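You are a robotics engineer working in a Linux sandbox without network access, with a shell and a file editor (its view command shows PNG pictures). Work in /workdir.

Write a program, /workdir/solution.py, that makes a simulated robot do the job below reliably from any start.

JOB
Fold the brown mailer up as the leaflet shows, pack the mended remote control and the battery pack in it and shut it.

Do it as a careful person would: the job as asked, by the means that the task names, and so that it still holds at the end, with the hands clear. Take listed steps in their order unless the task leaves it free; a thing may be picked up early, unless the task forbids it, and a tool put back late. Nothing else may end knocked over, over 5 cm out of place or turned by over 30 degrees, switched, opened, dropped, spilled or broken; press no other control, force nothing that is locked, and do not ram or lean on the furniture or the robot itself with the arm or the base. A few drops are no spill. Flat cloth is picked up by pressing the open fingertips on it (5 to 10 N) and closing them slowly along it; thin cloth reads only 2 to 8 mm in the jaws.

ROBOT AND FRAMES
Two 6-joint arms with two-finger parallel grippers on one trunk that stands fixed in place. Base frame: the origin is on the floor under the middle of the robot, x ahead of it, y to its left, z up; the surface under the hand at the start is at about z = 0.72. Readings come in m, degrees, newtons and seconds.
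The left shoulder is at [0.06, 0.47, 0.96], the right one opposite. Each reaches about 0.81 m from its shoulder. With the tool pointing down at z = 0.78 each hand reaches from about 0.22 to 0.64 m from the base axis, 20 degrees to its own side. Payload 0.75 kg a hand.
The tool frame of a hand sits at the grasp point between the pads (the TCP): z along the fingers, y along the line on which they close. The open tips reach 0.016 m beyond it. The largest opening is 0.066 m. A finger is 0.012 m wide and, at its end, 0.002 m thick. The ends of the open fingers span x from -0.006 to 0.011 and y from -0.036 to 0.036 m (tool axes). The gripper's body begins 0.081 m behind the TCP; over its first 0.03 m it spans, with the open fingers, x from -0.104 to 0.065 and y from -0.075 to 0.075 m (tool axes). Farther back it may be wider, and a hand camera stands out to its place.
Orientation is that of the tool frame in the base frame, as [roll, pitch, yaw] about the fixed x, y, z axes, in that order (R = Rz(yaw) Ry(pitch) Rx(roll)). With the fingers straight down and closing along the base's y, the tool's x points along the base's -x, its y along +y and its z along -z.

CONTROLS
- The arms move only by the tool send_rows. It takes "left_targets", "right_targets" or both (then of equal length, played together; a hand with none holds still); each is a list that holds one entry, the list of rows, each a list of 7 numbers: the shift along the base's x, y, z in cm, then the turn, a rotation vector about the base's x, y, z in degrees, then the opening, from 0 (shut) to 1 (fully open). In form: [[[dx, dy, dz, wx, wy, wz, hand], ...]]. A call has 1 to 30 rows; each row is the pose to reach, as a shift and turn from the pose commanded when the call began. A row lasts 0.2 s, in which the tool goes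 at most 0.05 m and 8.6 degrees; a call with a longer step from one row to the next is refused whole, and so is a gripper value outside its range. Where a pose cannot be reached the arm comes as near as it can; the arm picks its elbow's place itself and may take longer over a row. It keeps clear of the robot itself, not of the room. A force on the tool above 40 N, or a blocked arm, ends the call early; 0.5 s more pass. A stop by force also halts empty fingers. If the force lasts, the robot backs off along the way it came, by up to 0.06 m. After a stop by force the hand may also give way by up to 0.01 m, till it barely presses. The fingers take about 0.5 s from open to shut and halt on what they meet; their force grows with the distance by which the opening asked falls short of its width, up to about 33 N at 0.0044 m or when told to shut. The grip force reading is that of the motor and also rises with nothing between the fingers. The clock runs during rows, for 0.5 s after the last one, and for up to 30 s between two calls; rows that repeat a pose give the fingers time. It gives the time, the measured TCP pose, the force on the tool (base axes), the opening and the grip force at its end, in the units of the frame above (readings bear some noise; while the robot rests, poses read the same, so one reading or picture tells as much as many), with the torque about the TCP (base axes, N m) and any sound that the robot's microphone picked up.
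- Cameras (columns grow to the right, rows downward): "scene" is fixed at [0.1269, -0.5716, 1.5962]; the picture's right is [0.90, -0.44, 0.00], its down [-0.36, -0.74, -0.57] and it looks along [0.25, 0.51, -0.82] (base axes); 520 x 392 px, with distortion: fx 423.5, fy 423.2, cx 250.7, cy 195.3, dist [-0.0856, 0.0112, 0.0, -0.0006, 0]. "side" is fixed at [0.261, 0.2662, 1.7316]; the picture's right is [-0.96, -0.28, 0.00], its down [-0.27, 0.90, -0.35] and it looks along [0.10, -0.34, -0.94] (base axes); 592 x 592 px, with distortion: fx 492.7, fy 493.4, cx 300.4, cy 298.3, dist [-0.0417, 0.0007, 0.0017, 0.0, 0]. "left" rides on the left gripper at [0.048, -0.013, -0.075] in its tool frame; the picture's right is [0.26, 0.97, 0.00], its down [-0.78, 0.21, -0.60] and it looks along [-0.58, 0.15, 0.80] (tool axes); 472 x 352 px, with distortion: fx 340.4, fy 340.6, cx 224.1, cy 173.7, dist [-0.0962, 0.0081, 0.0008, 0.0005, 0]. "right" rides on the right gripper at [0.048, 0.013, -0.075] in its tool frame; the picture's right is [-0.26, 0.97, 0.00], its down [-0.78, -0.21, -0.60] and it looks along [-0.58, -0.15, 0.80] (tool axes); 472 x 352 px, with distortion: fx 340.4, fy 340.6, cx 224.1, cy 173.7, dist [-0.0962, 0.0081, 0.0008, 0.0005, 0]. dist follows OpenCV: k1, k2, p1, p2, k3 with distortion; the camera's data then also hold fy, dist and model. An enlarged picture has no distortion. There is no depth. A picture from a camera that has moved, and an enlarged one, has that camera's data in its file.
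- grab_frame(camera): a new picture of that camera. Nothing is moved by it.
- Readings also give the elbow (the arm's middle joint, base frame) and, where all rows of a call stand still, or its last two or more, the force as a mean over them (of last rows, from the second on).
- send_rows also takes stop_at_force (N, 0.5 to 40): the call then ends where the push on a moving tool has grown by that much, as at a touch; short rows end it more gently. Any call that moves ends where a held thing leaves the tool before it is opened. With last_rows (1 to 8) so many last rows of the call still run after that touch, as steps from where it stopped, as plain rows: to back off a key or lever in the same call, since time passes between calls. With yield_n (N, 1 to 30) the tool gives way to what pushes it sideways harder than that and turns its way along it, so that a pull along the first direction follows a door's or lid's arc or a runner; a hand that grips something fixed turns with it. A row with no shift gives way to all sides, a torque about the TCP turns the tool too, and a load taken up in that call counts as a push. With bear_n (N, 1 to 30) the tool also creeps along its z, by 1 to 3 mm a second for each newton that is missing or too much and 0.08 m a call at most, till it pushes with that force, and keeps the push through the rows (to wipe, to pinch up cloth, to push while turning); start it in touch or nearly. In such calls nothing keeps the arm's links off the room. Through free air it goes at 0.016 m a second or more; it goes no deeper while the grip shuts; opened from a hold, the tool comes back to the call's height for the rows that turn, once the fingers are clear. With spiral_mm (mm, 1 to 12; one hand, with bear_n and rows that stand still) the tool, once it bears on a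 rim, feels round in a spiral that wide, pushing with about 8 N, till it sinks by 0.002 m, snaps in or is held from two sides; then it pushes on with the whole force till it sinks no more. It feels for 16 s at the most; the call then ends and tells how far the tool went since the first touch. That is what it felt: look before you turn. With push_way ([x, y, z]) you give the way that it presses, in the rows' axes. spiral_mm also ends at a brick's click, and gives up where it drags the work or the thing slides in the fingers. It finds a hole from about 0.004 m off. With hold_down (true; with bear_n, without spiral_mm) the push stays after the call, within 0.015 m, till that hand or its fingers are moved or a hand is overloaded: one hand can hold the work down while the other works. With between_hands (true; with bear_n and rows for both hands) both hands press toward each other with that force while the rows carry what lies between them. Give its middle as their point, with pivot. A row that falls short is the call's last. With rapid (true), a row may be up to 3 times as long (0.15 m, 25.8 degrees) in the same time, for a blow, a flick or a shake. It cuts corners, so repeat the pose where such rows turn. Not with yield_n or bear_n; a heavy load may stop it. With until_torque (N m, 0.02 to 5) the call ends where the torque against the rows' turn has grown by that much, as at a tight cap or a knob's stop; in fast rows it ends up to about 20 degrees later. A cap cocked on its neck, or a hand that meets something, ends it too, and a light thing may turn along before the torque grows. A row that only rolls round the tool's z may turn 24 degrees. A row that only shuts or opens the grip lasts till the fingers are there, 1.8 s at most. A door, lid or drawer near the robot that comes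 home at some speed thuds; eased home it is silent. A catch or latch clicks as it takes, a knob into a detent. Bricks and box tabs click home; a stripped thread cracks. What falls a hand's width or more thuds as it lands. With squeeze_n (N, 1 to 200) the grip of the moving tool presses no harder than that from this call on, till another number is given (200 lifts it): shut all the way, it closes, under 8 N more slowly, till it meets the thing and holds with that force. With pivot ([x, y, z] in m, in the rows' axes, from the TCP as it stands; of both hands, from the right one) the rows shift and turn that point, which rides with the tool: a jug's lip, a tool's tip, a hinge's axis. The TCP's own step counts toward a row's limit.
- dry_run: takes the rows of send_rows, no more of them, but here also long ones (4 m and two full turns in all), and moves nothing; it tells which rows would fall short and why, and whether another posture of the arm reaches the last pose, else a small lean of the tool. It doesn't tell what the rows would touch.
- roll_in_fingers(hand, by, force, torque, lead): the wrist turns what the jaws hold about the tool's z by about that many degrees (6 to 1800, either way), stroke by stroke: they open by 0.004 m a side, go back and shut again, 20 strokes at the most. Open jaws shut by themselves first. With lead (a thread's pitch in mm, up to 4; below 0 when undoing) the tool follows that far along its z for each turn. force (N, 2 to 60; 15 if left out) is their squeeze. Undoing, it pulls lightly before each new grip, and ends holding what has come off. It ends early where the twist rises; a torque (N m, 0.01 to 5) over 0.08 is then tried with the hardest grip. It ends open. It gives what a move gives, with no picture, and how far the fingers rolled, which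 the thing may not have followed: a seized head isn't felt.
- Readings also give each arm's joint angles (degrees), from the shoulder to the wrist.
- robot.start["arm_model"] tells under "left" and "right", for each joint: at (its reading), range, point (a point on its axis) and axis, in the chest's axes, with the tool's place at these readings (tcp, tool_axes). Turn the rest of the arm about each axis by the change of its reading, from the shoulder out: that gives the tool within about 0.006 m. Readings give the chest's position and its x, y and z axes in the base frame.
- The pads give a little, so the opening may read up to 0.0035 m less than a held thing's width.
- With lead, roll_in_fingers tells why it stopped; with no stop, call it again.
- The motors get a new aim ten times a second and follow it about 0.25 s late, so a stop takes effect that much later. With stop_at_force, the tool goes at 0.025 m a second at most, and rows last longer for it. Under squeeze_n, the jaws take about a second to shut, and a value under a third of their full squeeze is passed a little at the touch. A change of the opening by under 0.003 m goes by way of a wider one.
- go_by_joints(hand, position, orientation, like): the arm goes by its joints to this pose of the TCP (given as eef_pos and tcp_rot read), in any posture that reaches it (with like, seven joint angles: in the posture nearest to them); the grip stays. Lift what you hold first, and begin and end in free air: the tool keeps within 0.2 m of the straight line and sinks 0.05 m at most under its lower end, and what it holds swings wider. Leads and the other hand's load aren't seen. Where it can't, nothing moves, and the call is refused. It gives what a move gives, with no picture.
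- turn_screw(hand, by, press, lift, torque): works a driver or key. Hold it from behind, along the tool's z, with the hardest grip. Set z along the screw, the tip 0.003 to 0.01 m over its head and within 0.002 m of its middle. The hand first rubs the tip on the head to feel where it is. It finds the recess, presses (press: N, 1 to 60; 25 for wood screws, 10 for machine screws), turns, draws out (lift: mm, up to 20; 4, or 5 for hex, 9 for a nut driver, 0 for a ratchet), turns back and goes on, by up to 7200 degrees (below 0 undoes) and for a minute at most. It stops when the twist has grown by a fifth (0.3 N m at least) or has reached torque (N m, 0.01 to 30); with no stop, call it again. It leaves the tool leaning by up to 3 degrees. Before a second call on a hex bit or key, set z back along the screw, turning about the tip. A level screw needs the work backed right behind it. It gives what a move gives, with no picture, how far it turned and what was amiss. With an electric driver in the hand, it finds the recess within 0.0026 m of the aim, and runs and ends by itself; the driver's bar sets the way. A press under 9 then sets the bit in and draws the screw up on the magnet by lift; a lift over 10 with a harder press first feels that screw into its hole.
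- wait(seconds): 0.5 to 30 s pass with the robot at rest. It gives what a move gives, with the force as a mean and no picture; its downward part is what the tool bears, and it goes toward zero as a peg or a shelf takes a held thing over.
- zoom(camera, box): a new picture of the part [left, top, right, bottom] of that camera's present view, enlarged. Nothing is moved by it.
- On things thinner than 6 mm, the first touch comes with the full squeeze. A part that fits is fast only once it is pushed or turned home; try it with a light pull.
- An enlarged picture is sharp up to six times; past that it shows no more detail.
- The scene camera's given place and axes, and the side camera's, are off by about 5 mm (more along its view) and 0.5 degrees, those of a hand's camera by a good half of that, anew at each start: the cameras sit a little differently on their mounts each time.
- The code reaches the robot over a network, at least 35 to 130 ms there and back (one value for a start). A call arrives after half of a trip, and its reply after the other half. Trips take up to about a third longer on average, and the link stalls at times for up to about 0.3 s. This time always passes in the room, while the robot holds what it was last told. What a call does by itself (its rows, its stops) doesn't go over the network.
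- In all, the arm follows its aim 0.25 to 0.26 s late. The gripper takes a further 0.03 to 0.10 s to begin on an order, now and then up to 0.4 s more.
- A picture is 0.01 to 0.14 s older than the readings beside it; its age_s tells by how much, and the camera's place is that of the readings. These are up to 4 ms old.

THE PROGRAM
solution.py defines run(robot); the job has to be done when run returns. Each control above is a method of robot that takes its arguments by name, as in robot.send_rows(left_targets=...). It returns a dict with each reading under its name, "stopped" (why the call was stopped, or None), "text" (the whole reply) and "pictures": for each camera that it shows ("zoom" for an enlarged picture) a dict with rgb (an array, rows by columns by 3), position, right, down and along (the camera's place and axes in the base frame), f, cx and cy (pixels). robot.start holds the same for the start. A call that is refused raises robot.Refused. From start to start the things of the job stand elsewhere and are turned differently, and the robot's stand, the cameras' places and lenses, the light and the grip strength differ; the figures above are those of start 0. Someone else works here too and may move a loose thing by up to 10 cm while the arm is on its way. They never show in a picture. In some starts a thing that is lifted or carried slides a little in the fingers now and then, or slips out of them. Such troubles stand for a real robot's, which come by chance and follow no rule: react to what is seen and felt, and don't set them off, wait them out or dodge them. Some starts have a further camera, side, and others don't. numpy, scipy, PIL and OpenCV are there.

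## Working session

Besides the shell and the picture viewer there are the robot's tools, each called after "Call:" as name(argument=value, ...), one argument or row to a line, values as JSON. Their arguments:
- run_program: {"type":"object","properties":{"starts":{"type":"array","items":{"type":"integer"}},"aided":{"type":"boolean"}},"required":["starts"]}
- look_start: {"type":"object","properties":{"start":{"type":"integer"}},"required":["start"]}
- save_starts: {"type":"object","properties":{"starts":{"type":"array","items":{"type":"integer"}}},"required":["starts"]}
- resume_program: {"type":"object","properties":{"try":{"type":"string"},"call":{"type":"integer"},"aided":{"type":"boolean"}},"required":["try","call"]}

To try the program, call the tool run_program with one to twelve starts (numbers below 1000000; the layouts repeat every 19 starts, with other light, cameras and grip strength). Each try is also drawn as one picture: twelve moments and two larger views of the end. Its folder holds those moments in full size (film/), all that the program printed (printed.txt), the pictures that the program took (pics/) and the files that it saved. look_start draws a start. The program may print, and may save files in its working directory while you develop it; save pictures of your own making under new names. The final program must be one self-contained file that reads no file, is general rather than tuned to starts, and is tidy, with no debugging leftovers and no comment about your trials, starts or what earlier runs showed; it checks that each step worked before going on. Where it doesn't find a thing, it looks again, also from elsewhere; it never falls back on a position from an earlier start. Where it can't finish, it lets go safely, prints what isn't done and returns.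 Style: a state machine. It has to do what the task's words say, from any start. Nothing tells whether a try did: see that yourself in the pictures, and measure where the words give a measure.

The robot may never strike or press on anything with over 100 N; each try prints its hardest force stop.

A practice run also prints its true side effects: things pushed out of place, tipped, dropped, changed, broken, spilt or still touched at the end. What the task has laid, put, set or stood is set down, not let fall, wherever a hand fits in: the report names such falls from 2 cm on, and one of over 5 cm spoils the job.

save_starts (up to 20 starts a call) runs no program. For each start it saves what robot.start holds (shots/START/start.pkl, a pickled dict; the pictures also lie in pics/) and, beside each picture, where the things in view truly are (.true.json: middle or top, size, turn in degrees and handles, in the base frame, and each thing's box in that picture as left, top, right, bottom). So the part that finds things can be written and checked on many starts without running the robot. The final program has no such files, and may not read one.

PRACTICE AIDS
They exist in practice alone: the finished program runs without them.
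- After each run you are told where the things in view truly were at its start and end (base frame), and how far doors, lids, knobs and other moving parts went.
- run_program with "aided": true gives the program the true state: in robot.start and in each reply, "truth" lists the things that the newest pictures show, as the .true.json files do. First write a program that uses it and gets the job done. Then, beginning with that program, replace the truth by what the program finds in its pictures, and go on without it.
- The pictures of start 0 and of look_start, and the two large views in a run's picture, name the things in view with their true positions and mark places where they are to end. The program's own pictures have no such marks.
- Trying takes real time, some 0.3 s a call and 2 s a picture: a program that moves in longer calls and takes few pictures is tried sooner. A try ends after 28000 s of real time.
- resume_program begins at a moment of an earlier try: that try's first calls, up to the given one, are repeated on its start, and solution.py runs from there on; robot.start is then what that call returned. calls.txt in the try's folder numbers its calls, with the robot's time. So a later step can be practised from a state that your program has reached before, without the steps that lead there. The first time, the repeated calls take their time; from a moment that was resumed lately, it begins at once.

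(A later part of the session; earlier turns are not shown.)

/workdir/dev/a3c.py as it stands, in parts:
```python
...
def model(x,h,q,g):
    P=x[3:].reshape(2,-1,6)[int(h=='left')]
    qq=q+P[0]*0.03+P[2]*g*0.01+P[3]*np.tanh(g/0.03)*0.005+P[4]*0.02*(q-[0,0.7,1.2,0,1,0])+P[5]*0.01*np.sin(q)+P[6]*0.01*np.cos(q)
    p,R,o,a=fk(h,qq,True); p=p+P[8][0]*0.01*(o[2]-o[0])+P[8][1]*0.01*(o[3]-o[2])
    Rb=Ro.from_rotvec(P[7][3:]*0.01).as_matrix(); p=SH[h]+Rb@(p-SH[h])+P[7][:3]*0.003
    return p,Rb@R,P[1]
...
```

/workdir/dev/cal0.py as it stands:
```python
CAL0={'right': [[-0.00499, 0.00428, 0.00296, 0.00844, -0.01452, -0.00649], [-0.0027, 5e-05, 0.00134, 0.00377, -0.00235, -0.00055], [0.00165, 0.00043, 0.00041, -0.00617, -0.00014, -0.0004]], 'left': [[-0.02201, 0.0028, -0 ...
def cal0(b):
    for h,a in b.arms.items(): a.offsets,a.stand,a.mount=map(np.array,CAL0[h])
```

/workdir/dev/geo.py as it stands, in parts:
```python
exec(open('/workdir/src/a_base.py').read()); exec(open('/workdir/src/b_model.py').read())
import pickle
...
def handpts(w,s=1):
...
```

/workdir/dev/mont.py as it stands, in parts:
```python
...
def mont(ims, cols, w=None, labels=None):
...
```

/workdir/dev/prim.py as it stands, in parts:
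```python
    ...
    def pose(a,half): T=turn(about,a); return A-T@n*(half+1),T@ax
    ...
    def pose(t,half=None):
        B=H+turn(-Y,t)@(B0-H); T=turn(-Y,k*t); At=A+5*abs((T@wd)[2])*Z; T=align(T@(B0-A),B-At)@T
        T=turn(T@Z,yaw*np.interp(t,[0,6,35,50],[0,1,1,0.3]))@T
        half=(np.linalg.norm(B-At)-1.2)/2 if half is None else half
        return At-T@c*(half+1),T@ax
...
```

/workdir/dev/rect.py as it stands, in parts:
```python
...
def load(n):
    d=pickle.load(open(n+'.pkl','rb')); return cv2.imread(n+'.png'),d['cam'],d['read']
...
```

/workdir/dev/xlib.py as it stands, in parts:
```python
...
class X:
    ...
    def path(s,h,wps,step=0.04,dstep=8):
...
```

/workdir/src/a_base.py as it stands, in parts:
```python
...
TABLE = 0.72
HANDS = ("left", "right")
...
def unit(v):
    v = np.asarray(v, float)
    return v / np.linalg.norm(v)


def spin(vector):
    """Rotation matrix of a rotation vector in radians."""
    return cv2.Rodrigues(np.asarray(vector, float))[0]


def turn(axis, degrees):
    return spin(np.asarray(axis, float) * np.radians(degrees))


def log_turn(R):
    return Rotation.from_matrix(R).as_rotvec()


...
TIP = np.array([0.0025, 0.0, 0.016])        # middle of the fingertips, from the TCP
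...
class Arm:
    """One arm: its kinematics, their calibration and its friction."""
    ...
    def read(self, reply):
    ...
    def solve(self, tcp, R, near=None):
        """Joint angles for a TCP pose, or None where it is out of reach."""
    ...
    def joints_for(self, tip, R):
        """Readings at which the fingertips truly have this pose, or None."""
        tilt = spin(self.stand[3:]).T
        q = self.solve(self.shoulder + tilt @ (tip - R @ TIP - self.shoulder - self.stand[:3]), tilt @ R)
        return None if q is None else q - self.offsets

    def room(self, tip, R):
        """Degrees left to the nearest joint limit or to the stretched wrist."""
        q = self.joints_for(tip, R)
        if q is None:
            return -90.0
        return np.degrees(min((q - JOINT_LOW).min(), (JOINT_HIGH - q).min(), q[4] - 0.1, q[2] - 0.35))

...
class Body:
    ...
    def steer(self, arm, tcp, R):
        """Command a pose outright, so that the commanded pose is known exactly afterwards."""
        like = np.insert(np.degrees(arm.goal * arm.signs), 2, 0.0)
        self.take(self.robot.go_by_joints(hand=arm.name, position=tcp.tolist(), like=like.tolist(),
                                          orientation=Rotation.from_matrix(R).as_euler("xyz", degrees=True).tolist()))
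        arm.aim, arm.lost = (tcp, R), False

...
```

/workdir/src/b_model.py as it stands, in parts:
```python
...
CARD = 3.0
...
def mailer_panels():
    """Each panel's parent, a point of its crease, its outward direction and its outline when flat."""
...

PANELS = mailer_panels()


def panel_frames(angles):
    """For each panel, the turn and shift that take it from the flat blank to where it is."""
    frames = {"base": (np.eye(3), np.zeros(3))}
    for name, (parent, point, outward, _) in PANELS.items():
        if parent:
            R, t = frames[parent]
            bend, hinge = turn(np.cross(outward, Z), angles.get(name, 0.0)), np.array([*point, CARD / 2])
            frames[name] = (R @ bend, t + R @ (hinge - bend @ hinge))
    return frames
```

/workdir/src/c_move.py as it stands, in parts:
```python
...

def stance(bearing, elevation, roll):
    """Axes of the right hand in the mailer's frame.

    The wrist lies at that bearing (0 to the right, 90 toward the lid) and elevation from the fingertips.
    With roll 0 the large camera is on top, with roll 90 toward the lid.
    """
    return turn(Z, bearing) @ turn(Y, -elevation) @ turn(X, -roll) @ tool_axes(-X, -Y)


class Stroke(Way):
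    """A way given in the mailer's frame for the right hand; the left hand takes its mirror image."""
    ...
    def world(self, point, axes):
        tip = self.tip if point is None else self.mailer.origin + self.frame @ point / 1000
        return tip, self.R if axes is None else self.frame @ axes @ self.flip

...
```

View /workdir/view/m1.png

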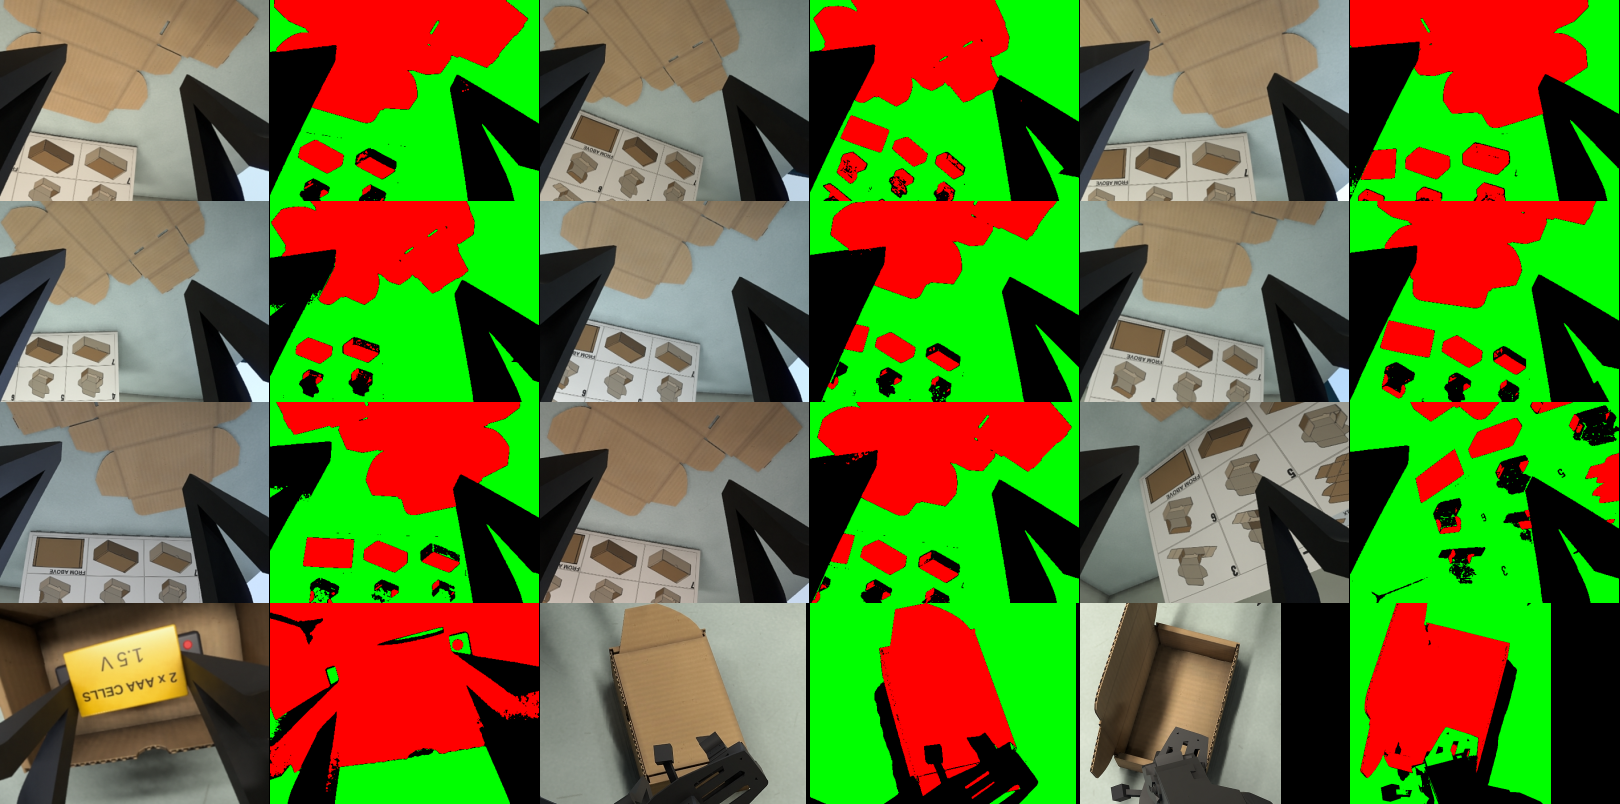

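```bash
cd /workdir && mkdir -p old && cp -r src old/src_v1 && python3 - <<'E'
s=open('src/b_model.py').read()
s=s[:s.index('PANELS = mailer_panels()')]+'''PANELS = mailer_panels()
NAMES = list(PANELS)
PARENT = [NAMES.index(PANELS[name][0]) if PANELS[name][0] else None for name in NAMES]
HINGE = np.array([[*(PANELS[name][1] or (0, 0)), CARD / 2] for name in NAMES], float)
CREASE = np.array([Z if name == "base" else np.cross(PANELS[name][2], Z) for name in NAMES])
OUTLINES = [np.array(PANELS[name][3], float) for name in NAMES]
CORNERS = [np.array([[x, y, z] for x, y in outline for z in (0, CARD)]) for outline in OUTLINES]


def carried_by():
    """Which panels (rows) move with which crease (columns); the base's turn counts as the first crease."""
    table = np.eye(len(NAMES), dtype=bool)
    for k in range(1, len(NAMES)):
        table[k] |= table[PARENT[k]]
    return table


def blank_map():
    """The flat blank as a picture of panel numbers, two pixels to the millimetre."""
    picture = np.full((1200, 1200), 255, np.uint8)
    for k, outline in enumerate(OUTLINES):
        cv2.fillPoly(picture, [np.round(outline * 2 + 600).astype(np.int32)], k)
    return picture


def rim_samples(spacing=4.5):
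    """Points along the panels' outlines, their outward normals, their panels, and whether the card is cut there."""
    points, normals, owners = [], [], []
    for k, outline in enumerate(OUTLINES):
        sense = np.sign(cv2.contourArea(outline.astype(np.float32), True))
        for a, b in zip(outline, np.roll(outline, -1, axis=0)):
            count = int(np.linalg.norm(b - a) / spacing)
            points += [[*(a + (b - a) * (i + 0.5) / count), CARD / 2] for i in range(count)]
            normals += [sense * unit([b[1] - a[1], a[0] - b[0], 0]) for _ in range(count)]
            owners += [k] * count
    points, normals, owners = np.array(points), np.array(normals), np.array(owners)
    beyond = np.round((points + 1.5 * normals) * 2 + 600).astype(int)
    joined = [other != 255 and (PARENT[other] == k or PARENT[k] == other)
              for k, other in zip(owners, BLANK[beyond[:, 1], beyond[:, 0]])]
    return points, normals, owners, ~np.array(joined)


CARRIED, BLANK = carried_by(), blank_map()
RIM, RIM_NORMAL, RIM_PANEL, RIM_CUT = rim_samples()


class Mailer:
    """Where the mailer lies and how far each of its creases is folded."""

    def __init__(self, x, y, yaw):
        self.state = np.zeros(len(NAMES) + 2)       # x and y in mm, then yaw and creases in degrees
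        self.put(x, y, yaw)

    def put(self, x, y, yaw):
        self.state[:3] = x * 1000, y * 1000, yaw

    def __getitem__(self, crease):
        return self.state[NAMES.index(crease) + 2]

    def __setitem__(self, crease, degrees):
        self.state[NAMES.index(crease) + 2] = degrees

    @property
    def origin(self):
        return np.array([self.state[0] / 1000, self.state[1] / 1000, TABLE])

    @property
    def yaw(self):
        return self.state[2]

    @property
    def axes(self):
        return turn(Z, self.yaw)

    def at(self, point):
        return self.origin + np.asarray(point, float) @ self.axes.T / 1000

    def within(self, point):
        return (np.asarray(point, float) - self.origin) @ self.axes * 1000

    def frames(self):
        """For each panel, the turn and the shift (mm) that take it from the flat blank to where it is."""
        turns, shifts = [self.axes], [self.origin * 1000]
        for k in range(1, len(NAMES)):
            bend, R = turn(CREASE[k], self.state[k + 2]), turns[PARENT[k]]
            turns.append(R @ bend)
            shifts.append(shifts[PARENT[k]] + R @ (HINGE[k] - bend @ HINGE[k]))
        return np.array(turns), np.array(shifts)
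'''
open('src/b_model.py','w').write(s)
s=open('src/c_move.py').read()
s='\n\n'+s[s.index('def stance'):]
open('src/c_move.py','w').write(s)
E
cat > src/d_see.py <<'E'


# ---------------------------------------------------------------- seeing
# Lengths are millimetres in the base frame here.

CALIBRATION_SPREAD = np.r_[0.03, 0.015, 0.015, 0.06, 0.03, 0.06, [0.003] * 3, [0.007] * 3, [0.003] * 3, [0.005] * 3]
FINGER = np.array([(x, y, z) for z, xs, ys in ((20, (-9, 13), (-3, 6)), (-45, (-30, 34), (-1, 40)))
                   for x in xs for y in ys], float)


def sample(image, points):
    points = points.astype(np.float32)
    return cv2.remap(image, points[..., 0], points[..., 1], cv2.INTER_LINEAR)


class View:
    """One picture: which pixels show card and which the bare table, and where its camera was."""

    def __init__(self, picture, arm=None):
        self.arm, self.slip = arm, np.zeros(6)
        self.focal = np.array([picture["f"], picture.get("fy", picture["f"])])
        self.centre = np.array([picture["cx"], picture["cy"]])
        u, _, v = np.linalg.svd(np.column_stack([picture["right"], picture["down"], picture["along"]]))
        self.eye = u @ v, np.array(picture["position"], float)
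        if arm:
            self.q = arm.q.copy()
            self.eye = arm.axes.T @ self.eye[0], arm.axes.T @ (self.eye[1] - arm.tcp) - TIP
        self.locate()
        lens = np.array([[self.focal[0], 0, self.centre[0]], [0, self.focal[1], self.centre[1]], [0, 0, 1]])
        self.rgb = cv2.undistort(picture["rgb"], lens, np.array(picture.get("dist", [0] * 5), float))
        self.classify()

    def locate(self):
        axes, place = self.eye
        if self.arm:
            tip, R = self.arm.pose(self.q)
            axes, place = R @ axes @ spin(self.arm.mount[3:]), tip + R @ (place + self.arm.mount[:3])
        self.axes, self.place = spin(self.slip[3:]) @ axes, place * 1000 + self.slip[:3]

    def project(self, points):
        seen = (points - self.place) @ self.axes
        return self.centre + self.focal * seen[..., :2] / np.maximum(seen[..., 2:], 15)

    def rays(self, pixels):
        """Directions through pixels, of depth one."""
        flat = (np.asarray(pixels, float) - self.centre) / self.focal
        return np.concatenate([flat, np.ones_like(flat[..., :1])], -1) @ self.axes.T

    def classify(self):
        colour = cv2.GaussianBlur(self.rgb.astype(np.float32), (0, 0), 0.6) + 4
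        red, green, blue = np.moveaxis(np.log(colour), 2, 0)
        free = np.pad(np.ones(np.subtract(red.shape, 4), np.uint8), 2)
        if self.arm:
            for side in (1, -1):
                finger = (FINGER + Y * self.arm.opening * 500) * [1, side, 1] / 1000 - TIP - self.eye[1]
                seen = finger @ self.eye[0]
                corners = self.centre + self.focal * seen[:, :2] / np.maximum(seen[:, 2:], 0.005)
                cv2.fillConvexPoly(free, cv2.convexHull(corners.astype(np.int32)), 0)
        self.free, light, warmth = free > 0, colour[..., 1], red - (green + blue) / 2
        bright = self.free & (light > 0.55 * np.percentile(light[self.free], 90))
        warmth -= np.percentile(warmth[bright], 10)
        bare = bright & (warmth < 0.12)
        self.light = light / np.median(light[bare])
        self.yellow = self.free & (green - blue - np.median((green - blue)[bare]) > 0.3 + 1.3 * (red - green))
        self.card = (self.free & ~self.yellow & (warmth > 0.22) & (self.light > 0.08)).astype(np.float32)
        self.table = (self.free & (warmth < 0.22) & (self.light > 0.36)).astype(np.float32)
        self.warmth = np.clip(warmth, 0, 0.42)
        self.slope = np.dstack([cv2.Sobel(green, -1, 1, 0), cv2.Sobel(green, -1, 0, 1)]) / 8
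        self.votes = cv2.resize(self.card - self.table, None, fx=0.5, fy=0.5, interpolation=cv2.INTER_AREA)

    def shadow(self, frames):
        """The pixels, at half size, that the mailer would cover."""
        mask = np.zeros(self.votes.shape, np.uint8)
        for corners, R, shift in zip(CORNERS, *frames):
            pixels = self.project(corners @ R.T + shift) * 8 - 4
            cv2.fillConvexPoly(mask, cv2.convexHull(pixels.astype(np.int32)), 1, cv2.LINE_8, 4)
        return mask

    def depth(self, frames, pixels):
        """Depth of the mailer along the rays through these pixels; infinite where they miss it."""
        turns, shifts = frames
        start = np.einsum("ki,kij->kj", self.place - shifts, turns)[:, None]
        rays = self.rays(pixels) @ turns
        nearest = np.full(len(pixels), np.inf)
        for face in (0, CARD):
            depth = (face - start[..., 2]) / (rays[..., 2] + 1e-12)
            spot = np.clip((start + rays * depth[..., None])[..., :2] * 2 + 600.5, 0, 1199).astype(int)
            hit = (BLANK[spot[..., 1], spot[..., 0]] == np.arange(len(NAMES))[:, None]) & (depth > 0)
            nearest = np.minimum(nearest, np.where(hit, depth, np.inf).min(0))
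        return nearest

    def contours(self, frames, chosen=slice(None)):
        """The rim points in sight: places, panels, pixels, normals, and whether the table lies behind them."""
        panel, cut = RIM_PANEL[chosen], RIM_CUT[chosen]
        turns = frames[0][panel]
        middle = np.einsum("nij,nj->ni", turns, RIM[chosen]) + frames[1][panel]
        outward, up = np.einsum("nij,nj->ni", turns, RIM_NORMAL[chosen]), turns[:, :, 2]
        sight = self.place - middle
        facing, cut_shows = (up * sight).sum(1), (outward * sight).sum(1) > 0
        edge = middle + up * (np.sign(facing) * np.where(cut_shows, -CARD / 2, CARD / 2))[:, None]
        pixels = self.project(edge)
        along = self.project(edge + np.cross(up, outward)) - pixels
        length = np.linalg.norm(along, axis=1) + 1e-9
        normals = along[:, ::-1] * [1, -1] / length[:, None]
        normals *= np.sign(((self.project(edge + outward) - pixels) * normals).sum(1))[:, None]
        depth = -sight @ self.axes[:, 2]
        shown = (depth > 30) & (sample(self.free.astype(np.float32), pixels[None])[0] > 0.9)
        shown &= (self.depth(frames, pixels) > depth - 7) & (length * depth > 0.3 * self.focal[0])
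        behind = self.depth(frames, pixels + 2.5 * normals)
        clear = np.isinf(behind)
        shown &= clear | (cut & (behind > depth + 12))
        edge = np.where((cut_shows & ~clear)[:, None], middle, edge)[shown]
        return edge, panel[shown], self.project(edge), normals[shown], clear[shown]

    def strength(self, pixels, normals, clear, offsets):
        """How much like the mailer's rim the picture looks at these offsets from the points."""
        line = pixels[:, None] + normals[:, None] * offsets[None, :, None]
        step = normals[:, None]
        inside = sample(self.card, line - 2.5 * step)
        against_table = (sample(self.warmth, line - step) - sample(self.warmth, line + step)) / 0.25
        against_card = sum(weight * np.abs((sample(self.slope, line + shift * step) * step).sum(2))
                           for shift, weight in ((-1.2, 0.3), (0, 0.4), (1.2, 0.3))) / 0.08
        return inside * np.where(clear[:, None], against_table * sample(self.table, line + 2.5 * step),
                                 against_card * sample(self.card, line + 3 * step))

    def matches(self, frames, reach):
        """Rim points with the pixels where they are seen, their normals and their weights."""
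        points, panel, pixels, normals, clear = self.contours(frames)
        if not len(points):
            return points, panel, pixels, normals, np.zeros(0)
        offsets = np.arange(-reach - 1, reach + 1.1, 0.5)
        strength = self.strength(pixels, normals, clear, offsets)
        best = (strength * np.exp(-0.5 * (offsets / reach) ** 2)).argmax(1).clip(1, len(offsets) - 2)
        before, peak, after = (strength[np.arange(len(best)), best + k] for k in (-1, 0, 1))
        found = offsets[best] + 0.25 * np.clip((before - after) / np.minimum(before - 2 * peak + after, -1e-6), -1, 1)
        weights = (peak > 0.45) * np.where(clear, 1.0, 0.3)
        return points, panel, pixels + normals * found[:, None], normals, weights

    def calibration_slopes(self):
        """How the camera shifts and turns with each figure of its arm's calibration."""
        axes, place, columns = self.axes, self.place, []
        for figures in (self.arm.offsets, self.arm.stand, self.arm.mount):
            for k in range(6):
                figures[k] += 1e-5
                self.locate()
                columns.append(np.r_[self.place - place, log_turn(self.axes @ axes.T)] / 1e-5)
                figures[k] -= 1e-5
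        self.locate()
        return np.array(columns).T


def fit(mailer, views, spread, slip, reaches, arms=()):
    """Bring the model's rims onto those in the pictures.

    spread tells how far the mailer's state may be off, slip how far each camera may be (mm, radians).
    The given arms are calibrated on the way. Returns the uncertainty left in the state.
    """
    start, count = mailer.state.copy(), len(mailer.state)
    first_view = count + 18 * len(arms)
    prior = np.r_[spread, np.tile(CALIBRATION_SPREAD, len(arms)), np.tile(np.repeat(slip, 3), len(views))] ** -2.0
    for reach in reaches:
        found = [view.matches(mailer.frames(), reach) for view in views]
        frames, scale = mailer.frames(), max(0.8, reach / 3)
        away = np.concatenate([mailer.state - start, *[np.r_[a.offsets, a.stand, a.mount] for a in arms],
                               *[view.slip for view in views]])
        axes = np.einsum("kij,kj->ki", frames[0], CREASE)
        hinges = np.einsum("kij,kj->ki", frames[0], HINGE) + frames[1]
        rows, errors, weights = [], [], []
        for number, (view, (points, panel, targets, normals, weight)) in enumerate(zip(views, found)):
            pixels = view.project(points)
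            pull = np.stack([((view.project(points + 0.1 * axis) - pixels) * normals).sum(1) / 0.1
                             for axis in (X, Y, Z)], 1)
            camera = -np.hstack([pull, np.cross(points - view.place, pull)])
            slopes = np.zeros((len(points), len(prior)))
            slopes[:, :2] = pull[:, :2]
            swing = np.cross(axes, points[:, None] - hinges)
            slopes[:, 2:count] = np.radians((swing * pull[:, None]).sum(2)) * CARRIED[panel]
            slopes[:, first_view + 6 * number:][:, :6] = camera
            if view.arm in arms:
                slopes[:, count + 18 * arms.index(view.arm):][:, :18] = camera @ view.calibration_slopes()
            rows.append(slopes)
            errors.append(((targets - pixels) * normals).sum(1))
            weights.append(weight)
        slopes, errors, weights = np.vstack(rows), np.concatenate(errors), np.concatenate(weights)
        change = np.zeros(len(prior))
        for softness in (2.0, 1.3, 1.0):
            left = (errors - slopes @ change) / (scale * softness)
            trust = weights / (1 + left ** 2) ** 2 / (1.5 * scale) ** 2
            normal = slopes.T @ (slopes * trust[:, None]) + np.diag(prior)
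            change = np.linalg.solve(normal, slopes.T @ (trust * errors) - prior * away)
        mailer.state += change[:count]
        for arm, figures in zip(arms, change[count:first_view].reshape(-1, 3, 6)):
            arm.offsets, arm.stand, arm.mount = np.array([arm.offsets, arm.stand, arm.mount]) + figures
        for view, figures in zip(views, change[first_view:].reshape(-1, 6)):
            view.slip += figures
            view.locate()
    return np.sqrt(np.diag(np.linalg.inv(normal)))[:count]


def cover(mailer, views):
    """Card pixels less table pixels under the model."""
    frames = mailer.frames()
    return sum(cv2.sumElems(view.votes * view.shadow(frames))[0] for view in views)


def climb(mailer, views, figures, steps):
    """Shift the given figures of the state, in ever finer steps, for as long as the model covers the card better."""
    best = cover(mailer, views)
    for step in steps:
        better = True
        while better:
            better = False
            for k in figures:
                for change in (step, -step) if k < 2 else (step / 2, -step / 2):
                    mailer.state[k] += change
                    score = cover(mailer, views)
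                    if score > best + 0.5:
                        best, better = score, True
                        break
                    mailer.state[k] -= change
    return best


def search(mailer, views, places, yaws):
    """Find the mailer, as it is folded now, near the best of these places and turns."""
    tried = []
    for place in places:
        for yaw in yaws:
            mailer.state[:3] = *place, yaw
            tried.append((cover(mailer, views), *place, yaw))
    results = []
    for _, *mailer.state[:3] in sorted(tried, reverse=True)[:8]:
        results.append((climb(mailer, views, (0, 1, 2), (16, 8, 4, 2)), *mailer.state[:3]))
    mailer.state[:3] = max(results)[1:]
E
cat > dev/lib.py <<'E'
import glob,pickle,json,time,sys,os
for f in sorted(glob.glob('/workdir/src/[a-y]_*.py')): exec(compile(open(f).read(),f,'exec'))
sys.path.insert(0,'/workdir/dev'); from mont import mont
np.set_printoptions(precision=1,suppress=True,linewidth=190)
def overlay(v,m,scale=2):
    im=cv2.resize(v.rgb[...,::-1].copy(),None,fx=scale,fy=scale,interpolation=cv2.INTER_CUBIC)
    im=np.clip(255*(im/255.)**0.75,0,255).astype(np.uint8)
    pts,panel,tg,nr,w=v.matches(m.frames(),2); px=v.project(pts)
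    for p,t,ww in zip(px,tg,w):
        ok=ww>0 and np.linalg.norm(p-t)<1.5
        cv2.circle(im,tuple(np.round((p+0.5)*scale-0.5).astype(int).tolist()),1,((0,255,0) if ww>0.5 else (255,255,0)) if ok else (0,0,255),-1)
    return im
E
cat > /tmp/q3.py <<'E'
exec(open('/workdir/dev/lib.py').read())
ims=[]
for k in range(19):
    s=pickle.load(open('shots/%d/start.pkl'%k,'rb')); t=json.load(open(glob.glob('shots/%d/pics/*scene.true.json'%k)[0])); t=t if isinstance(t,list) else t.get('things',t)
    T=[x for x in t if x['name']=='brown mailer'][0]; t0=time.time()
    v=View(s['pictures']['scene']); m=Mailer(0.3,0,-90)
    search(m,[v],[(x,y) for x in range(240,441,50) for y in range(-150,301,50)],range(-180,180,20)); a=m.state[:3].copy()
    sd=fit(m,[v],np.r_[30,30,10,[0.01]*17],(0.1,1e-4),(4,2,2))
    tr=np.array([*np.array(T['centre'][:2])*1000,T['yaw']]); print(k,a-tr,m.state[:3]-tr,sd[:3],'%.1fs'%(time.time()-t0))
    if k in(0,1,13,16):
        ims.append(overlay(v,m,1))
        for h in HANDS[:1]:
            v=View(s['pictures'][h],Arm(h,s)); o=v.rgb[...,::-1].copy(); o[~v.free]//=2; o[~v.free]+=np.uint8([0,0,90]); ims.append(o)
cv2.imwrite('view/m1.png',mont(ims,4,400))
E
python3 /tmp/q3.py
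```

```text
Traceback (most recent call last):
  File "/tmp/q3.py", line 8, in <module>
    sd=fit(m,[v],np.r_[30,30,10,[0.01]*17],(0.1,1e-4),(4,2,2))
  File "/workdir/src/d_see.py", line 190, in fit
    change = np.linalg.solve(normal, slopes.T @ (trust * errors) - prior * away)
                                                                   ~~~~~~^~~~~~
ValueError: operands could not be broadcast together with shapes (26,) (25,) 
```

View /workdir/view/m1.png

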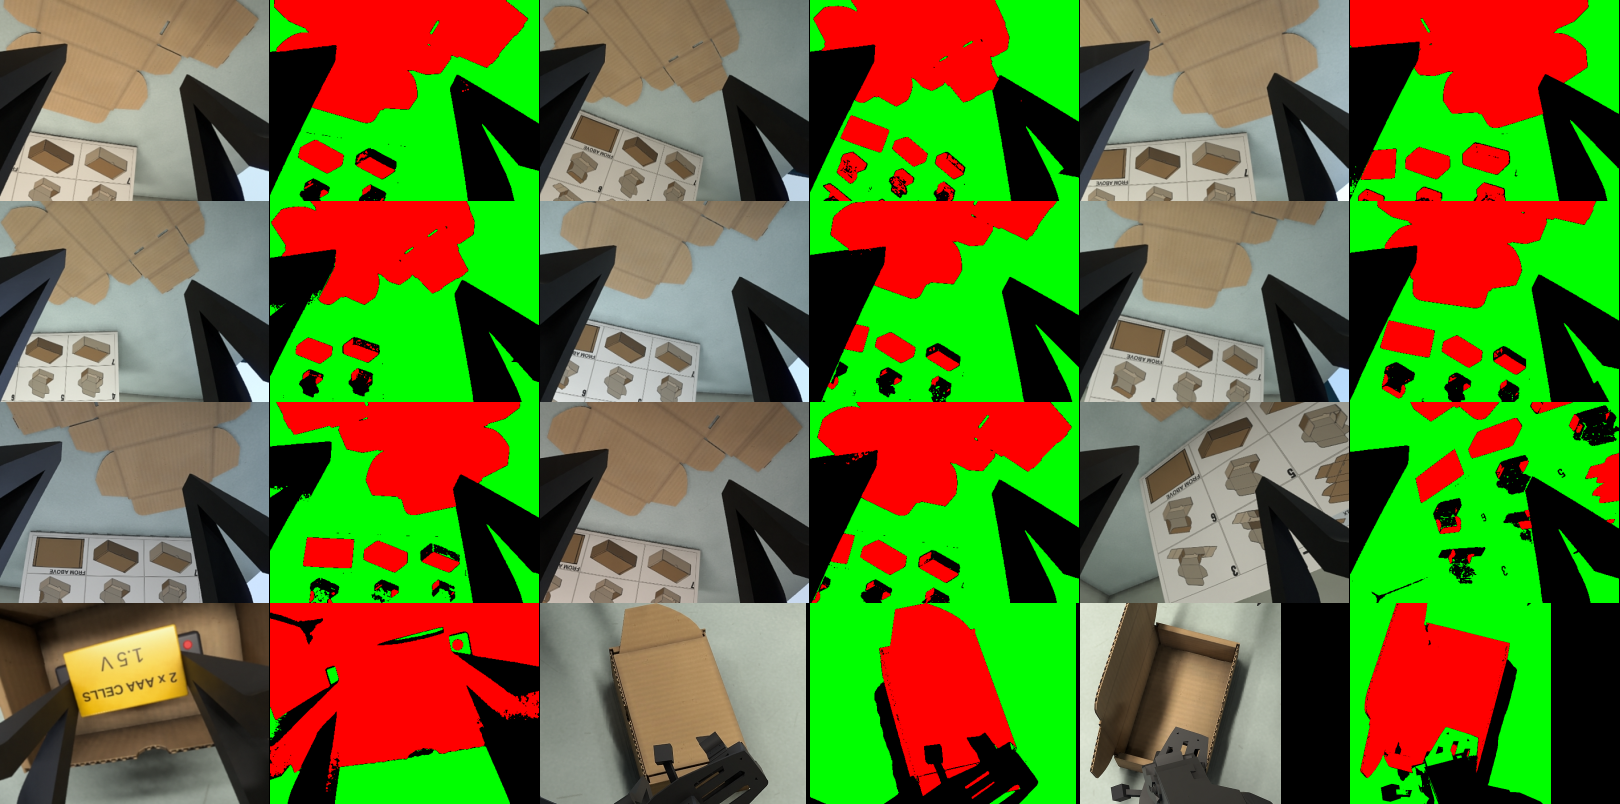

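```bash
cd /workdir && sed -i 's/\[0.01\]\*17/[0.01]*16/' /tmp/q3.py && python3 /tmp/q3.py
```

```text
0 [-1. -3.  1.] [-2.4  4.4  0.2] [0.3 0.6 0.1] 2.3s
1 [8. 0. 1.] [9.  4.9 0.6] [0.4 0.5 0.1] 2.2s
2 [-4. -2.  1.] [-1.3 -3.7  0.5] [0.4 0.4 0.1] 2.2s
3 [1. 5. 0.] [ 3.2  2.6 -0.3] [0.3 0.4 0.1] 2.2s
4 [ 1. -7.  0.] [ 2.9 -3.5  0.1] [0.3 0.4 0.1] 2.3s
5 [ 6. 14.  1.] [ 5.7 19.1  0.4] [0.3 0.4 0.1] 2.2s
6 [ 9. -5.  0.] [15.  -3.9  0.4] [0.4 0.6 0.1] 2.2s
7 [  9. -15.   1.] [  7.7 -11.6   0.3] [0.3 0.5 0.1] 1.4s
8 [-6.  4. -4.] [ 0.4 -2.8 -0.6] [0.4 0.6 0.1] 1.4s
9 [-6.  1.  0.] [-6.5  2.1 -0.2] [0.4 0.4 0.1] 1.9s
10 [-5. -5.  1.] [-6.1 -1.3  0.6] [0.3 0.4 0.1] 1.8s
11 [-6. -5.  0.] [-2.5 -2.3  0.5] [0.4 0.4 0.1] 1.6s
12 [7. 4. 0.] [ 3.8  6.  -1.1] [0.4 0.5 0.1] 2.2s
13 [ 2. -4.  1.] [ 1.5 -5.9 -0. ] [0.5 0.6 0.2] 2.1s
14 [-10.  -6.   0.] [-8.4 -8.2 -0.1] [0.4 0.5 0.1] 2.1s
15 [ 0. -2.  0.] [ 2.6 -0.2 -0.4] [0.4 0.5 0.1] 2.2s
16 [-4.  6. -1.] [-0.3  8.7 -0.1] [0.4 0.5 0.1] 2.1s
17 [-6.  0.  0.] [-5.1  0.7 -0.3] [0.4 0.3 0.1] 2.2s
18 [-11.  10.   0.] [-9.7 11.6  0.2] [0.3 0.4 0.1] 2.0s
```

View /workdir/view/m1.png

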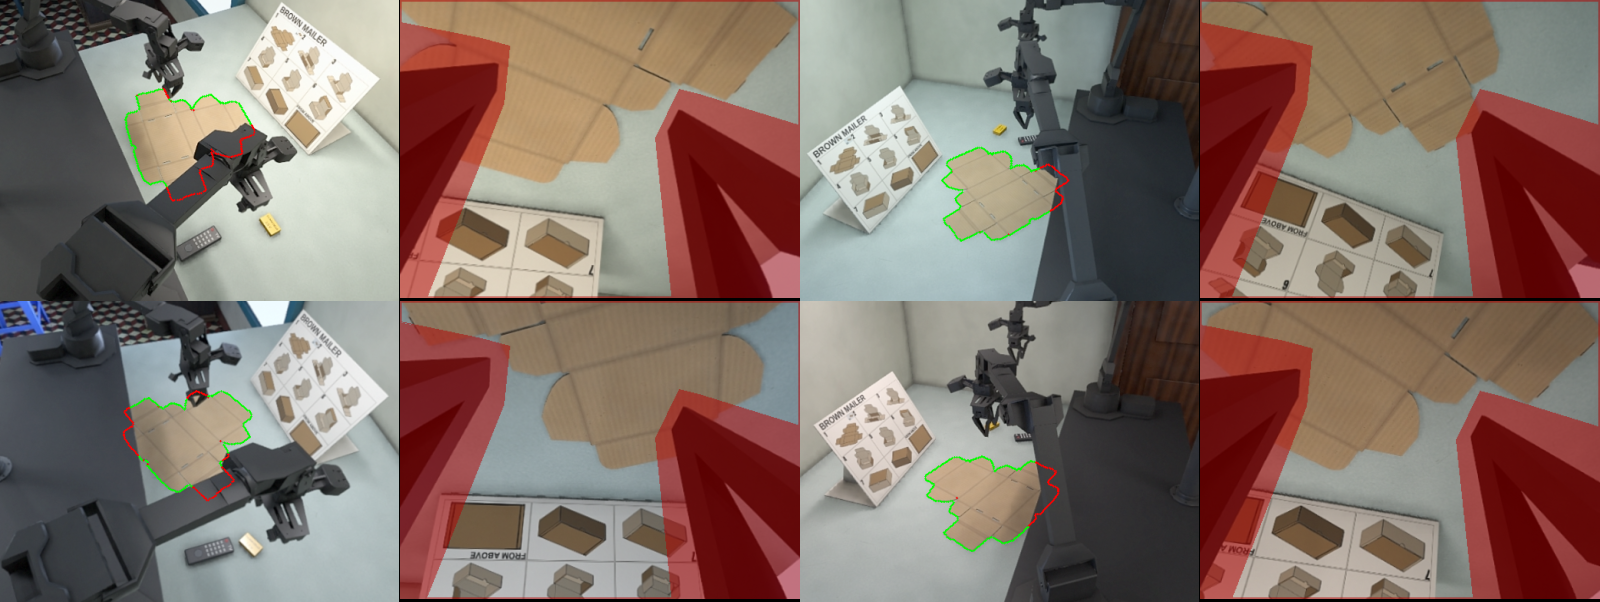

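```bash
cd /workdir && sed -i 's/((20, (-9, 13), (-3, 6)), (-45, (-30, 34), (-1, 40)))/((18, (-7, 12), (-1.5, 5)), (-45, (-30, 32), (3, 40)))/' src/d_see.py && cat dev/rect.py | head -12 && cat > /tmp/q4.py <<'E'
exec(open('/workdir/dev/lib.py').read()); exec(open('/workdir/dev/cal0.py').read())
from rect import load
D='/workdir/runs/005_start0/'; data,c,B=pickle.load(open(D+'data.pkl','rb')); yaw=np.degrees(np.arctan2(B[1,0],B[0,0]))
WORK=[((140,-30,3),stance(33,90,0)),((105,85,3),stance(0,92,0)),((70,-90,3),stance(0,80,0)),((25,-70,50),stance(0,58,0)),((130,50,13),stance(10,44,-90)),((100,-6,70),stance(0,80,-90)),((200,0,10),stance(-6,52,0)),((62,250,30),stance(-8,26,-90)),((62,60,190),turn(X,90)@stance(0,0,-80)),((40,-20,100),turn(X,20)@stance(0,38,180))]
def work(arms,ref):
    m=Mailer(0.35,0,-90); out=[]
    for a,r in zip(arms,ref):
        for p,Q in WORK:
            tip,R=Stroke(r,m).world(np.array(p,float),Q); q=r.joints_for(tip,R); out.append((a.pose(q)[0]-tip)*1000)
    return np.array(out)
def go(ks,hs=HANDS):
    r=load(D+'right00')[2]; arms=[Arm(h,r) for h in HANDS]; ref=[Arm(h,r) for h in HANDS]
    for a in ref: a.offsets,a.stand,a.mount=map(np.array,CAL0[a.name])
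    views=[]
    for a in arms:
        for k in ks:
            im,cam,r=load(D+'%s%02d'%(a.name,k)); a.read(r); views.append(View(dict(cam,rgb=im[...,::-1].copy()),a))
    m=Mailer(c[0]+0.01,c[1]-0.01,yaw+1); t0=time.time()
    fit(m,views,np.r_[15,15,1.5,[0.01]*16],(0.3,0.001),(45,35,25,15,8,4,2,2),arms)
    e=work(arms,ref); d=m.state[:3]-[c[0]*1000,c[1]*1000,yaw]; e[:,:2]-=d[:2]
    print(list(ks),'%.1fs'%(time.time()-t0),d,'err mean',e[:10].mean(0),e[10:].mean(0),'rms',np.sqrt((e**2).mean(0)).round(2),'max %.1f'%np.abs(e).max()); return m,views,arms
if __name__=='__main__':
    m,views,arms=go(range(26)); cv2.imwrite('view/m1.png',mont([overlay(v,m,1) for v in views[:26:3]+views[26::3][:7]],4,400))
    for a in arms: print(np.array([a.offsets,a.stand,a.mount])*1000,'\n',np.array(CAL0[a.name])*1000)
    for ks in (range(0,26,3),range(1,26,3),range(2,26,3),range(0,26,5)): go(ks)
E
python3 /tmp/q4.py
```

```text
import cv2,numpy as np,pickle,sys
def proj(c,P):
    d=P-c['position']; z=d@c['along']; x=d@c['right']/z; y=d@c['down']/z
    if 'dist' in c:
        k1,k2,p1,p2,k3=c['dist']; r2=x*x+y*y; k=1+k1*r2+k2*r2*r2
        x,y=x*k+2*p1*x*y+p2*(r2+2*x*x),y*k+p1*(r2+2*y*y)+2*p2*x*y
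    return np.stack([c['cx']+c['f']*x,c['cy']+c.get('fy',c['f'])*y],-1)
def load(n):
    d=pickle.load(open(n+'.pkl','rb')); return cv2.imread(n+'.png'),d['cam'],d['read']
def rectify(im,cam,O,ex,ey,xr,yr,res):
    xs=np.arange(xr[0],xr[1],res); ys=np.arange(yr[1],yr[0],-res)
    P=O+xs[None,:,None]*ex+ys[:,None,None]*ey
[0, 1, 2, 3, 4, 5, 6, 7, 8, 9, 10, 11, 12, 13, 14, 15, 16, 17, 18, 19, 20, 21, 22, 23, 24, 25] 7.5s [2.  2.  0.3] err mean [-0.4 -0.1 -0.6] [ 0.2 -0.1 -0.4] rms [0.3 0.3 0.6] max 0.7
[[ -20.9    7.4   -1.7   70.7  -11.1 -100.4]
 [  -0.1   -1.2   -0.     2.7   -4.8   -1.1]
 [   2.8    0.5   -3.8   -4.1    0.5   -0.7]] 
 [[-22.    2.8  -0.5  70.6 -11.2 -98.2]
 [ -0.6  -2.6   0.6   5.8  -2.2  -2.4]
 [  2.4   0.6  -3.5  -3.2   1.4  -2.5]]
[[ -2.6   6.5   2.    8.6 -13.8  -5.6]
 [  0.4   0.7   0.6   5.7  -3.5  -0.1]
 [  2.2   0.9   0.2  -8.   -0.7  -0.6]] 
 [[ -5.    4.3   3.    8.4 -14.5  -6.5]
 [ -2.7   0.1   1.3   3.8  -2.4  -0.6]
 [  1.6   0.4   0.4  -6.2  -0.1  -0.4]]
[0, 3, 6, 9, 12, 15, 18, 21, 24] 2.3s [1.3 2.3 0.3] err mean [-0.3 -0.3 -0.3] [ 0.3 -0.7 -0.5] rms [0.4 0.6 0.4] max 1.2
[1, 4, 7, 10, 13, 16, 19, 22, 25] 3.8s [2.6 2.  0.3] err mean [-0.5  0.1 -0.6] [ 0.1 -0.2  0.1] rms [0.4 0.3 0.5] max 0.9
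[2, 5, 8, 11, 14, 17, 20, 23] 3.3s [2.1 1.8 0.2] err mean [-0.3 -0.1 -0.6] [ 0.2 -0.1  0.1] rms [0.4 0.3 0.4] max 0.8
[0, 5, 10, 15, 20, 25] 2.4s [2.2 1.7 0.4] err mean [-1.2  1.   0.4] [-0.3  0.4 -0.7] rms [1.  0.8 0.7] max 2.4
```

```bash
cd /workdir && cat dev/geo.py | head -30; cat dev/dry.py
```

```text
exec(open('/workdir/src/a_base.py').read()); exec(open('/workdir/src/b_model.py').read())
import pickle
np.set_printoptions(precision=1,suppress=True,linewidth=170)
_S=pickle.load(open('/workdir/shots/0/start.pkl','rb'))
ARM={1:Arm('right',_S),-1:Arm('left',_S)}
def boxpts(x,y,h,st=9):
    xs,ys,hs=[np.linspace(a,b,max(2,int(abs(b-a)/st)+2)) for a,b in (x,y,h)]
    G=np.stack(np.meshgrid(xs,ys,hs,indexing='ij'),-1); m=np.ones(G.shape[:3],bool); m[1:-1,1:-1,1:-1]=False
    return G[m]
_HP={}
def handpts(w,s=1):
    # tool frame, origin tip midpoint, mm ; returns pts, labels
    k=(round(w),s)
    if k in _HP: return _HP[k]
    P=[];L=[]
    for f in (1,-1):
        for h in [0,3,6,10,14,18,23,28,34,40,46,52,59,66,74,82,90]:
            hw=5+0.354*min(h,66); a=w/2+0.096*min(h,66); b=w/2+2+0.466*min(h,80)
            for x in np.linspace(-hw,hw,int(hw/4)+2):
                for y in (a,b): P.append([x,f*y,-h]); L.append('tip' if h<=10 else 'fing')
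            for y in np.linspace(a,b,int((b-a)/6)+2)[1:-1]:
                for x in (-hw,hw): P.append([x,f*y,-h]); L.append('tip' if h<=10 else 'fing')
    for nm,x,y,h in (('rail',(-27,23),(-72,72),(97,122)),('body',(-32,28),(-32,32),(122,235)),('cam',(25,63),(13*s-20,13*s+20),(88,112)),('d405',(-106,-27),(-23,23),(95,140))):
        B=boxpts(x,y,h); B[:,2]*=-1; P+=B.tolist(); L+=[nm]*len(B)
    _HP[k]=np.array(P),np.array(L); return _HP[k]
def polyd(p,poly):
    a=np.array(poly,float); b=np.roll(a,-1,0); e=b-a; d=p[:,None]-a[None]
    t=np.clip((d*e).sum(2)/((e*e).sum(1)+1e-9),0,1); dist=np.linalg.norm(d-t[...,None]*e,axis=2).min(1)
    cr=((a[None,:,1]>p[:,None,1])!=(b[None,:,1]>p[:,None,1]))&(p[:,None,0]<a[None,:,0]+(p[:,None,1]-a[None,:,1])*e[None,:,0]/(e[None,:,1]+1e-12))
    return np.where(cr.sum(1)%2==1,-dist,dist)
# local dry run of solution.py: perfect arms, checks reach, slab, table, hand-hand
import sys,pickle,numpy as np,traceback
G={}; exec(open('/workdir/dev/geo.py').read(),G); handpts=G['handpts']
from scipy.spatial import cKDTree
N={}; exec(compile(open('/workdir/solution.py').read(),'solution.py','exec'),N)
class Rb:
    start=pickle.load(open('/workdir/shots/0/start.pkl','rb')); Refused=Exception
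    def wait(s,**k): return s.start
def cloud(a,q,g):
    tip,R=a.pose(q); P,L=handpts(66*g,-a.side); return tip+P@R.T/1000,L
rows=[0]
def play(s,*ways,**o):
    n=max(len(w.rows) for w in ways); rows[0]+=n+3; worst={}
    def put(k,v,i,l=''):
        if k not in worst or v<worst[k][0]: worst[k]=(round(float(v)),i,str(l))
    for w in ways: w.stay(n-len(w.rows))
    FR=N['panel_frames'](dict(A0,**{}) | M[0].angles)
    for i in range(n):
        for w in ways: a=w.arm; a.q=a.goal=w.rows[i][0]; a.grip=w.rows[i][1]; a.push=w.rows[i][2]; a.opening=0.066*a.grip
        C={h:cloud(a,a.q,a.grip) for h,a in s.arms.items()}
        for w in ways:
            a=w.arm; P,L=C[a.name]; h=a.name[0]; q=a.q
            put(h+'room',np.degrees(min((q-N['JOINT_LOW']).min(),(N['JOINT_HIGH']-q).min(),abs(q[4]))),i,np.degrees(q).round())
            m=(L!='tip')&(L!='fing'); z=(P[m,2]-0.72)*1000; put(h+'table',z.min(),i,L[m][z.argmin()])
            k=np.maximum(P[:,0]-0.185,P[:,2]-0.84)*1000; put(h+'slab',k.min(),i,L[k.argmin()])
            for pn,(Rp,t) in FR.items():
                if abs(Rp[2,2]-1)<1e-4: continue
                p=((P-M[0].origin)@M[0].axes*1000-t)@Rp; mm=(np.abs(p[:,2]-1.5)<9)&(L!='tip')
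                if any(z in str(pn) for z in getattr(M[0],'moving','').split(',') if z): continue
                if mm.any():
                    sd=G['polyd'](p[mm,:2],N['PANELS'][pn][3]); dd=np.hypot(np.maximum(sd,0),p[mm,2]-1.5)-1.5; put(h+':'+N['short'](pn),dd.min()+4,i,L[mm][dd.argmin()])
        D=cKDTree(C['left'][0]).query(C['right'][0][::2])[0]*1000; put('hands',D.min()-4,i,C['right'][1][::2][D.argmin()])
    bad={k:v for k,v in worst.items() if v[0]<8}
    if bad: print('line',[f.lineno for f in traceback.extract_stack() if f.filename=='solution.py'],'of',n,bad)
    return True
N['Body'].play=play; N['Body'].steer=lambda *a:None; N['Body'].take=lambda s,r:None; N['Body'].settle=lambda s,*a,**k:None
D=N['Dev']
for f in ('grab','zoom','st','mark'): setattr(D,f,lambda *a,**k:None)
D.angles=lambda s:''
last=[None]; put0=N['Mailer'].put; pose0=D.pose
M=[None]; A0={}
def put(s,*p):
    if M[0] is None or M[0] is s: last[0]=p; M[0]=s
    put0(s,*p)
N['Mailer'].put=put; D.pose=lambda s: last[0] or pose0(s)
setup0=N['setup']
def setup(r):
    b,d=setup0(r)
    if N['STATE']: d.T=pickle.loads(N['base64'].b64decode(N['STATE']))['T']; d.fresh=set(d.T); A0.update(d.ang())
    return b,d
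N['setup']=setup; N['print']=lambda *a,**k:None; N['tipzoom']=lambda *a,**k:None
try: N['run'](Rb()); print('dry ok, about %.0f s'%(rows[0]*0.2))
except Exception as e: print('DRY FAIL',repr(e),[(f.lineno,f.line[:110]) for f in traceback.extract_tb(e.__traceback__) if f.filename=='solution.py'][:2])
```

```bash
cd /workdir && cat > /tmp/q5.py <<'E'
exec(open('/workdir/dev/lib.py').read())
g=open('dev/geo.py').read(); exec(g[g.index('def boxpts'):])
exec([l for l in open('/tmp/q4.py') if l.startswith('WORK')][0])
S=pickle.load(open('shots/0/start.pkl','rb')); arms={h:Arm(h,S) for h in HANDS}; a=arms['right']; v=View(S['pictures']['right'],a); m=Mailer(0.32,0,-90)
LOOK=((205,-10,250),stance(0,92,0))
rng=np.random.default_rng(0); C=[]
def info(p,Q):
    tip,R=Stroke(a,m).world(np.array(p,float),Q); v.q=a.joints_for(tip,R); v.locate(); J=v.calibration_slopes()
    pts,_,px,nr,cl=v.contours(m.frames())
    if len(pts)<110: return None
    pull=np.stack([((v.project(pts+0.1*e)-px)*nr).sum(1)/0.1 for e in (X,Y,Z)],1); cam=-np.hstack([pull,np.cross(pts-v.place,pull)])
    A=cam.T@cam/1.5**2; A=np.linalg.inv(np.linalg.inv(A+np.eye(6)*1e-6)+np.diag([0.3**2]*3+[0.001**2]*3))
    Jb=np.zeros((6,3)); Jb[0,0]=Jb[1,1]=-1; Jb[:3,2]=-np.cross(Z,v.place-m.origin*1000); Jb[5,2]=-1
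    J=np.hstack([J,Jb]); return J.T@A@J
while len(C)<700:
    be,el,ro=rng.integers(-4,6)*10,rng.integers(1,12)*10,rng.choice([0,-45,45,-90,90,-135,135,180]); Q=stance(be,el,ro)
    p=np.array([rng.integers(8,28)*10,rng.integers(-10,16)*10,rng.integers(10,27)*10]); P=p+handpts(66)[0]@Q.T
    if P[:,0].min()<35 or P[:,1].max()>230 or P[:,2].min()<80 or ((P[:,1]<-115)&(P[:,2]<150)).any(): continue
    if min(b.room(*Stroke(b,mm).world(p,Q)) for b in arms.values() for mm in (Mailer(0.32,0.04,-90),m))<12: continue
    I=info(p,Q)
    if I is not None: C.append((tuple(p.tolist()),be,el,ro,I,v.q.copy()))
W=[]
for p,Q in WORK:
    tip,R=Stroke(a,m).world(np.array(p,float),Q); q=a.joints_for(tip,R); J=[]
    for f in (a.offsets,a.stand,a.mount):
        for k in range(6): f[k]+=1e-5; J.append((a.pose(q)[0]-tip)*1e8); f[k]-=1e-5
    J+=[-X,-Y,-np.cross(Z,(tip-m.origin)*1000)]; W.append(np.array(J).T*np.array([1,1,1.5])[:,None])
W=np.vstack(W); P0=np.diag(np.r_[CALIBRATION_SPREAD,15,15,0.03]**-2.0)+info(*LOOK); ql=v.q.copy()
def cost(I): return np.sqrt(np.trace(W@np.linalg.solve(I,W.T))/len(W))
import itertools
for n in (5,7,9):
    sel=list(rng.integers(0,len(C),n))
    for it in range(3):
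        for j in range(n):
            I=P0+sum(C[k][4] for i,k in enumerate(sel) if i!=j); sel[j]=min(range(len(C)),key=lambda k:cost(I+C[k][4])+(k in sel[:j]+sel[j+1:]))
    print(n,cost(P0+sum(C[k][4] for k in sel)))
    if n==7:
        best=min(itertools.permutations(sel),key=lambda s:sum(np.abs(x-y).max() for x,y in zip([ql]+[C[k][5] for k in s],[C[k][5] for k in s]+[ql])))
        for k in best: print(C[k][0],*C[k][1:4],np.degrees(C[k][5]).round())
E
python3 /tmp/q5.py
```

```text
5 0.4744289465882601
7 0.3991670076657263
(170, -30, 190) 50 100 45 [ 58.  10. 104. -11.  68. -32.]
(250, 130, 140) 10 20 -135 [  3.  38. 102.  71.  79.  86.]
(100, -20, 180) 40 20 180 [ 30.  33. 101.  69.  83.  45.]
(160, -60, 130) -10 50 90 [ 44.   2. 142.  85.  22. -24.]
(270, 110, 100) 20 30 0 [   3.   39.   99.   58.   78. -140.]
(160, 110, 120) -10 110 -90 [  45.   45.   63.  -11.   89. -123.]
(100, -100, 230) -40 30 135 [  80.   -9.  143. -111.   27.  -96.]
9 0.35231579283037806
```

```bash
cd /workdir && sed -i 's/if I is not None: C.append/if I is not None and -0.6<v.q[3]<1.9 and v.q[4]>0.55 and p[0]>=130 and abs(v.q[5])<2.4: C.append/; s/LOOK=((205,-10,250),stance(0,92,0))/LOOK=((240,-20,290),stance(0,88,0))/; s/for n in (5,7,9)/for n in (7,)/' /tmp/q5.py && python3 /tmp/q5.py
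```

```text
7 0.42570636579946414
(210, -60, 140) 50 100 90 [ 59.   7. 120. -12.  56.  16.]
(250, 120, 150) -10 20 -135 [  3.  27. 122.  91.  66.  78.]
(140, -80, 220) 50 20 135 [ 31.  23. 110.  63.  90.  -1.]
(230, -90, 220) -20 30 90 [ 30. -29. 162.  98.  34. -33.]
(210, 50, 130) 30 30 45 [ 14.  33. 104.  58.  78. -93.]
(160, 110, 120) -10 110 -90 [  45.   45.   63.  -11.   89. -123.]
(130, -70, 220) -40 60 -90 [ 65.  -8. 125. -14.  34. -65.]
```

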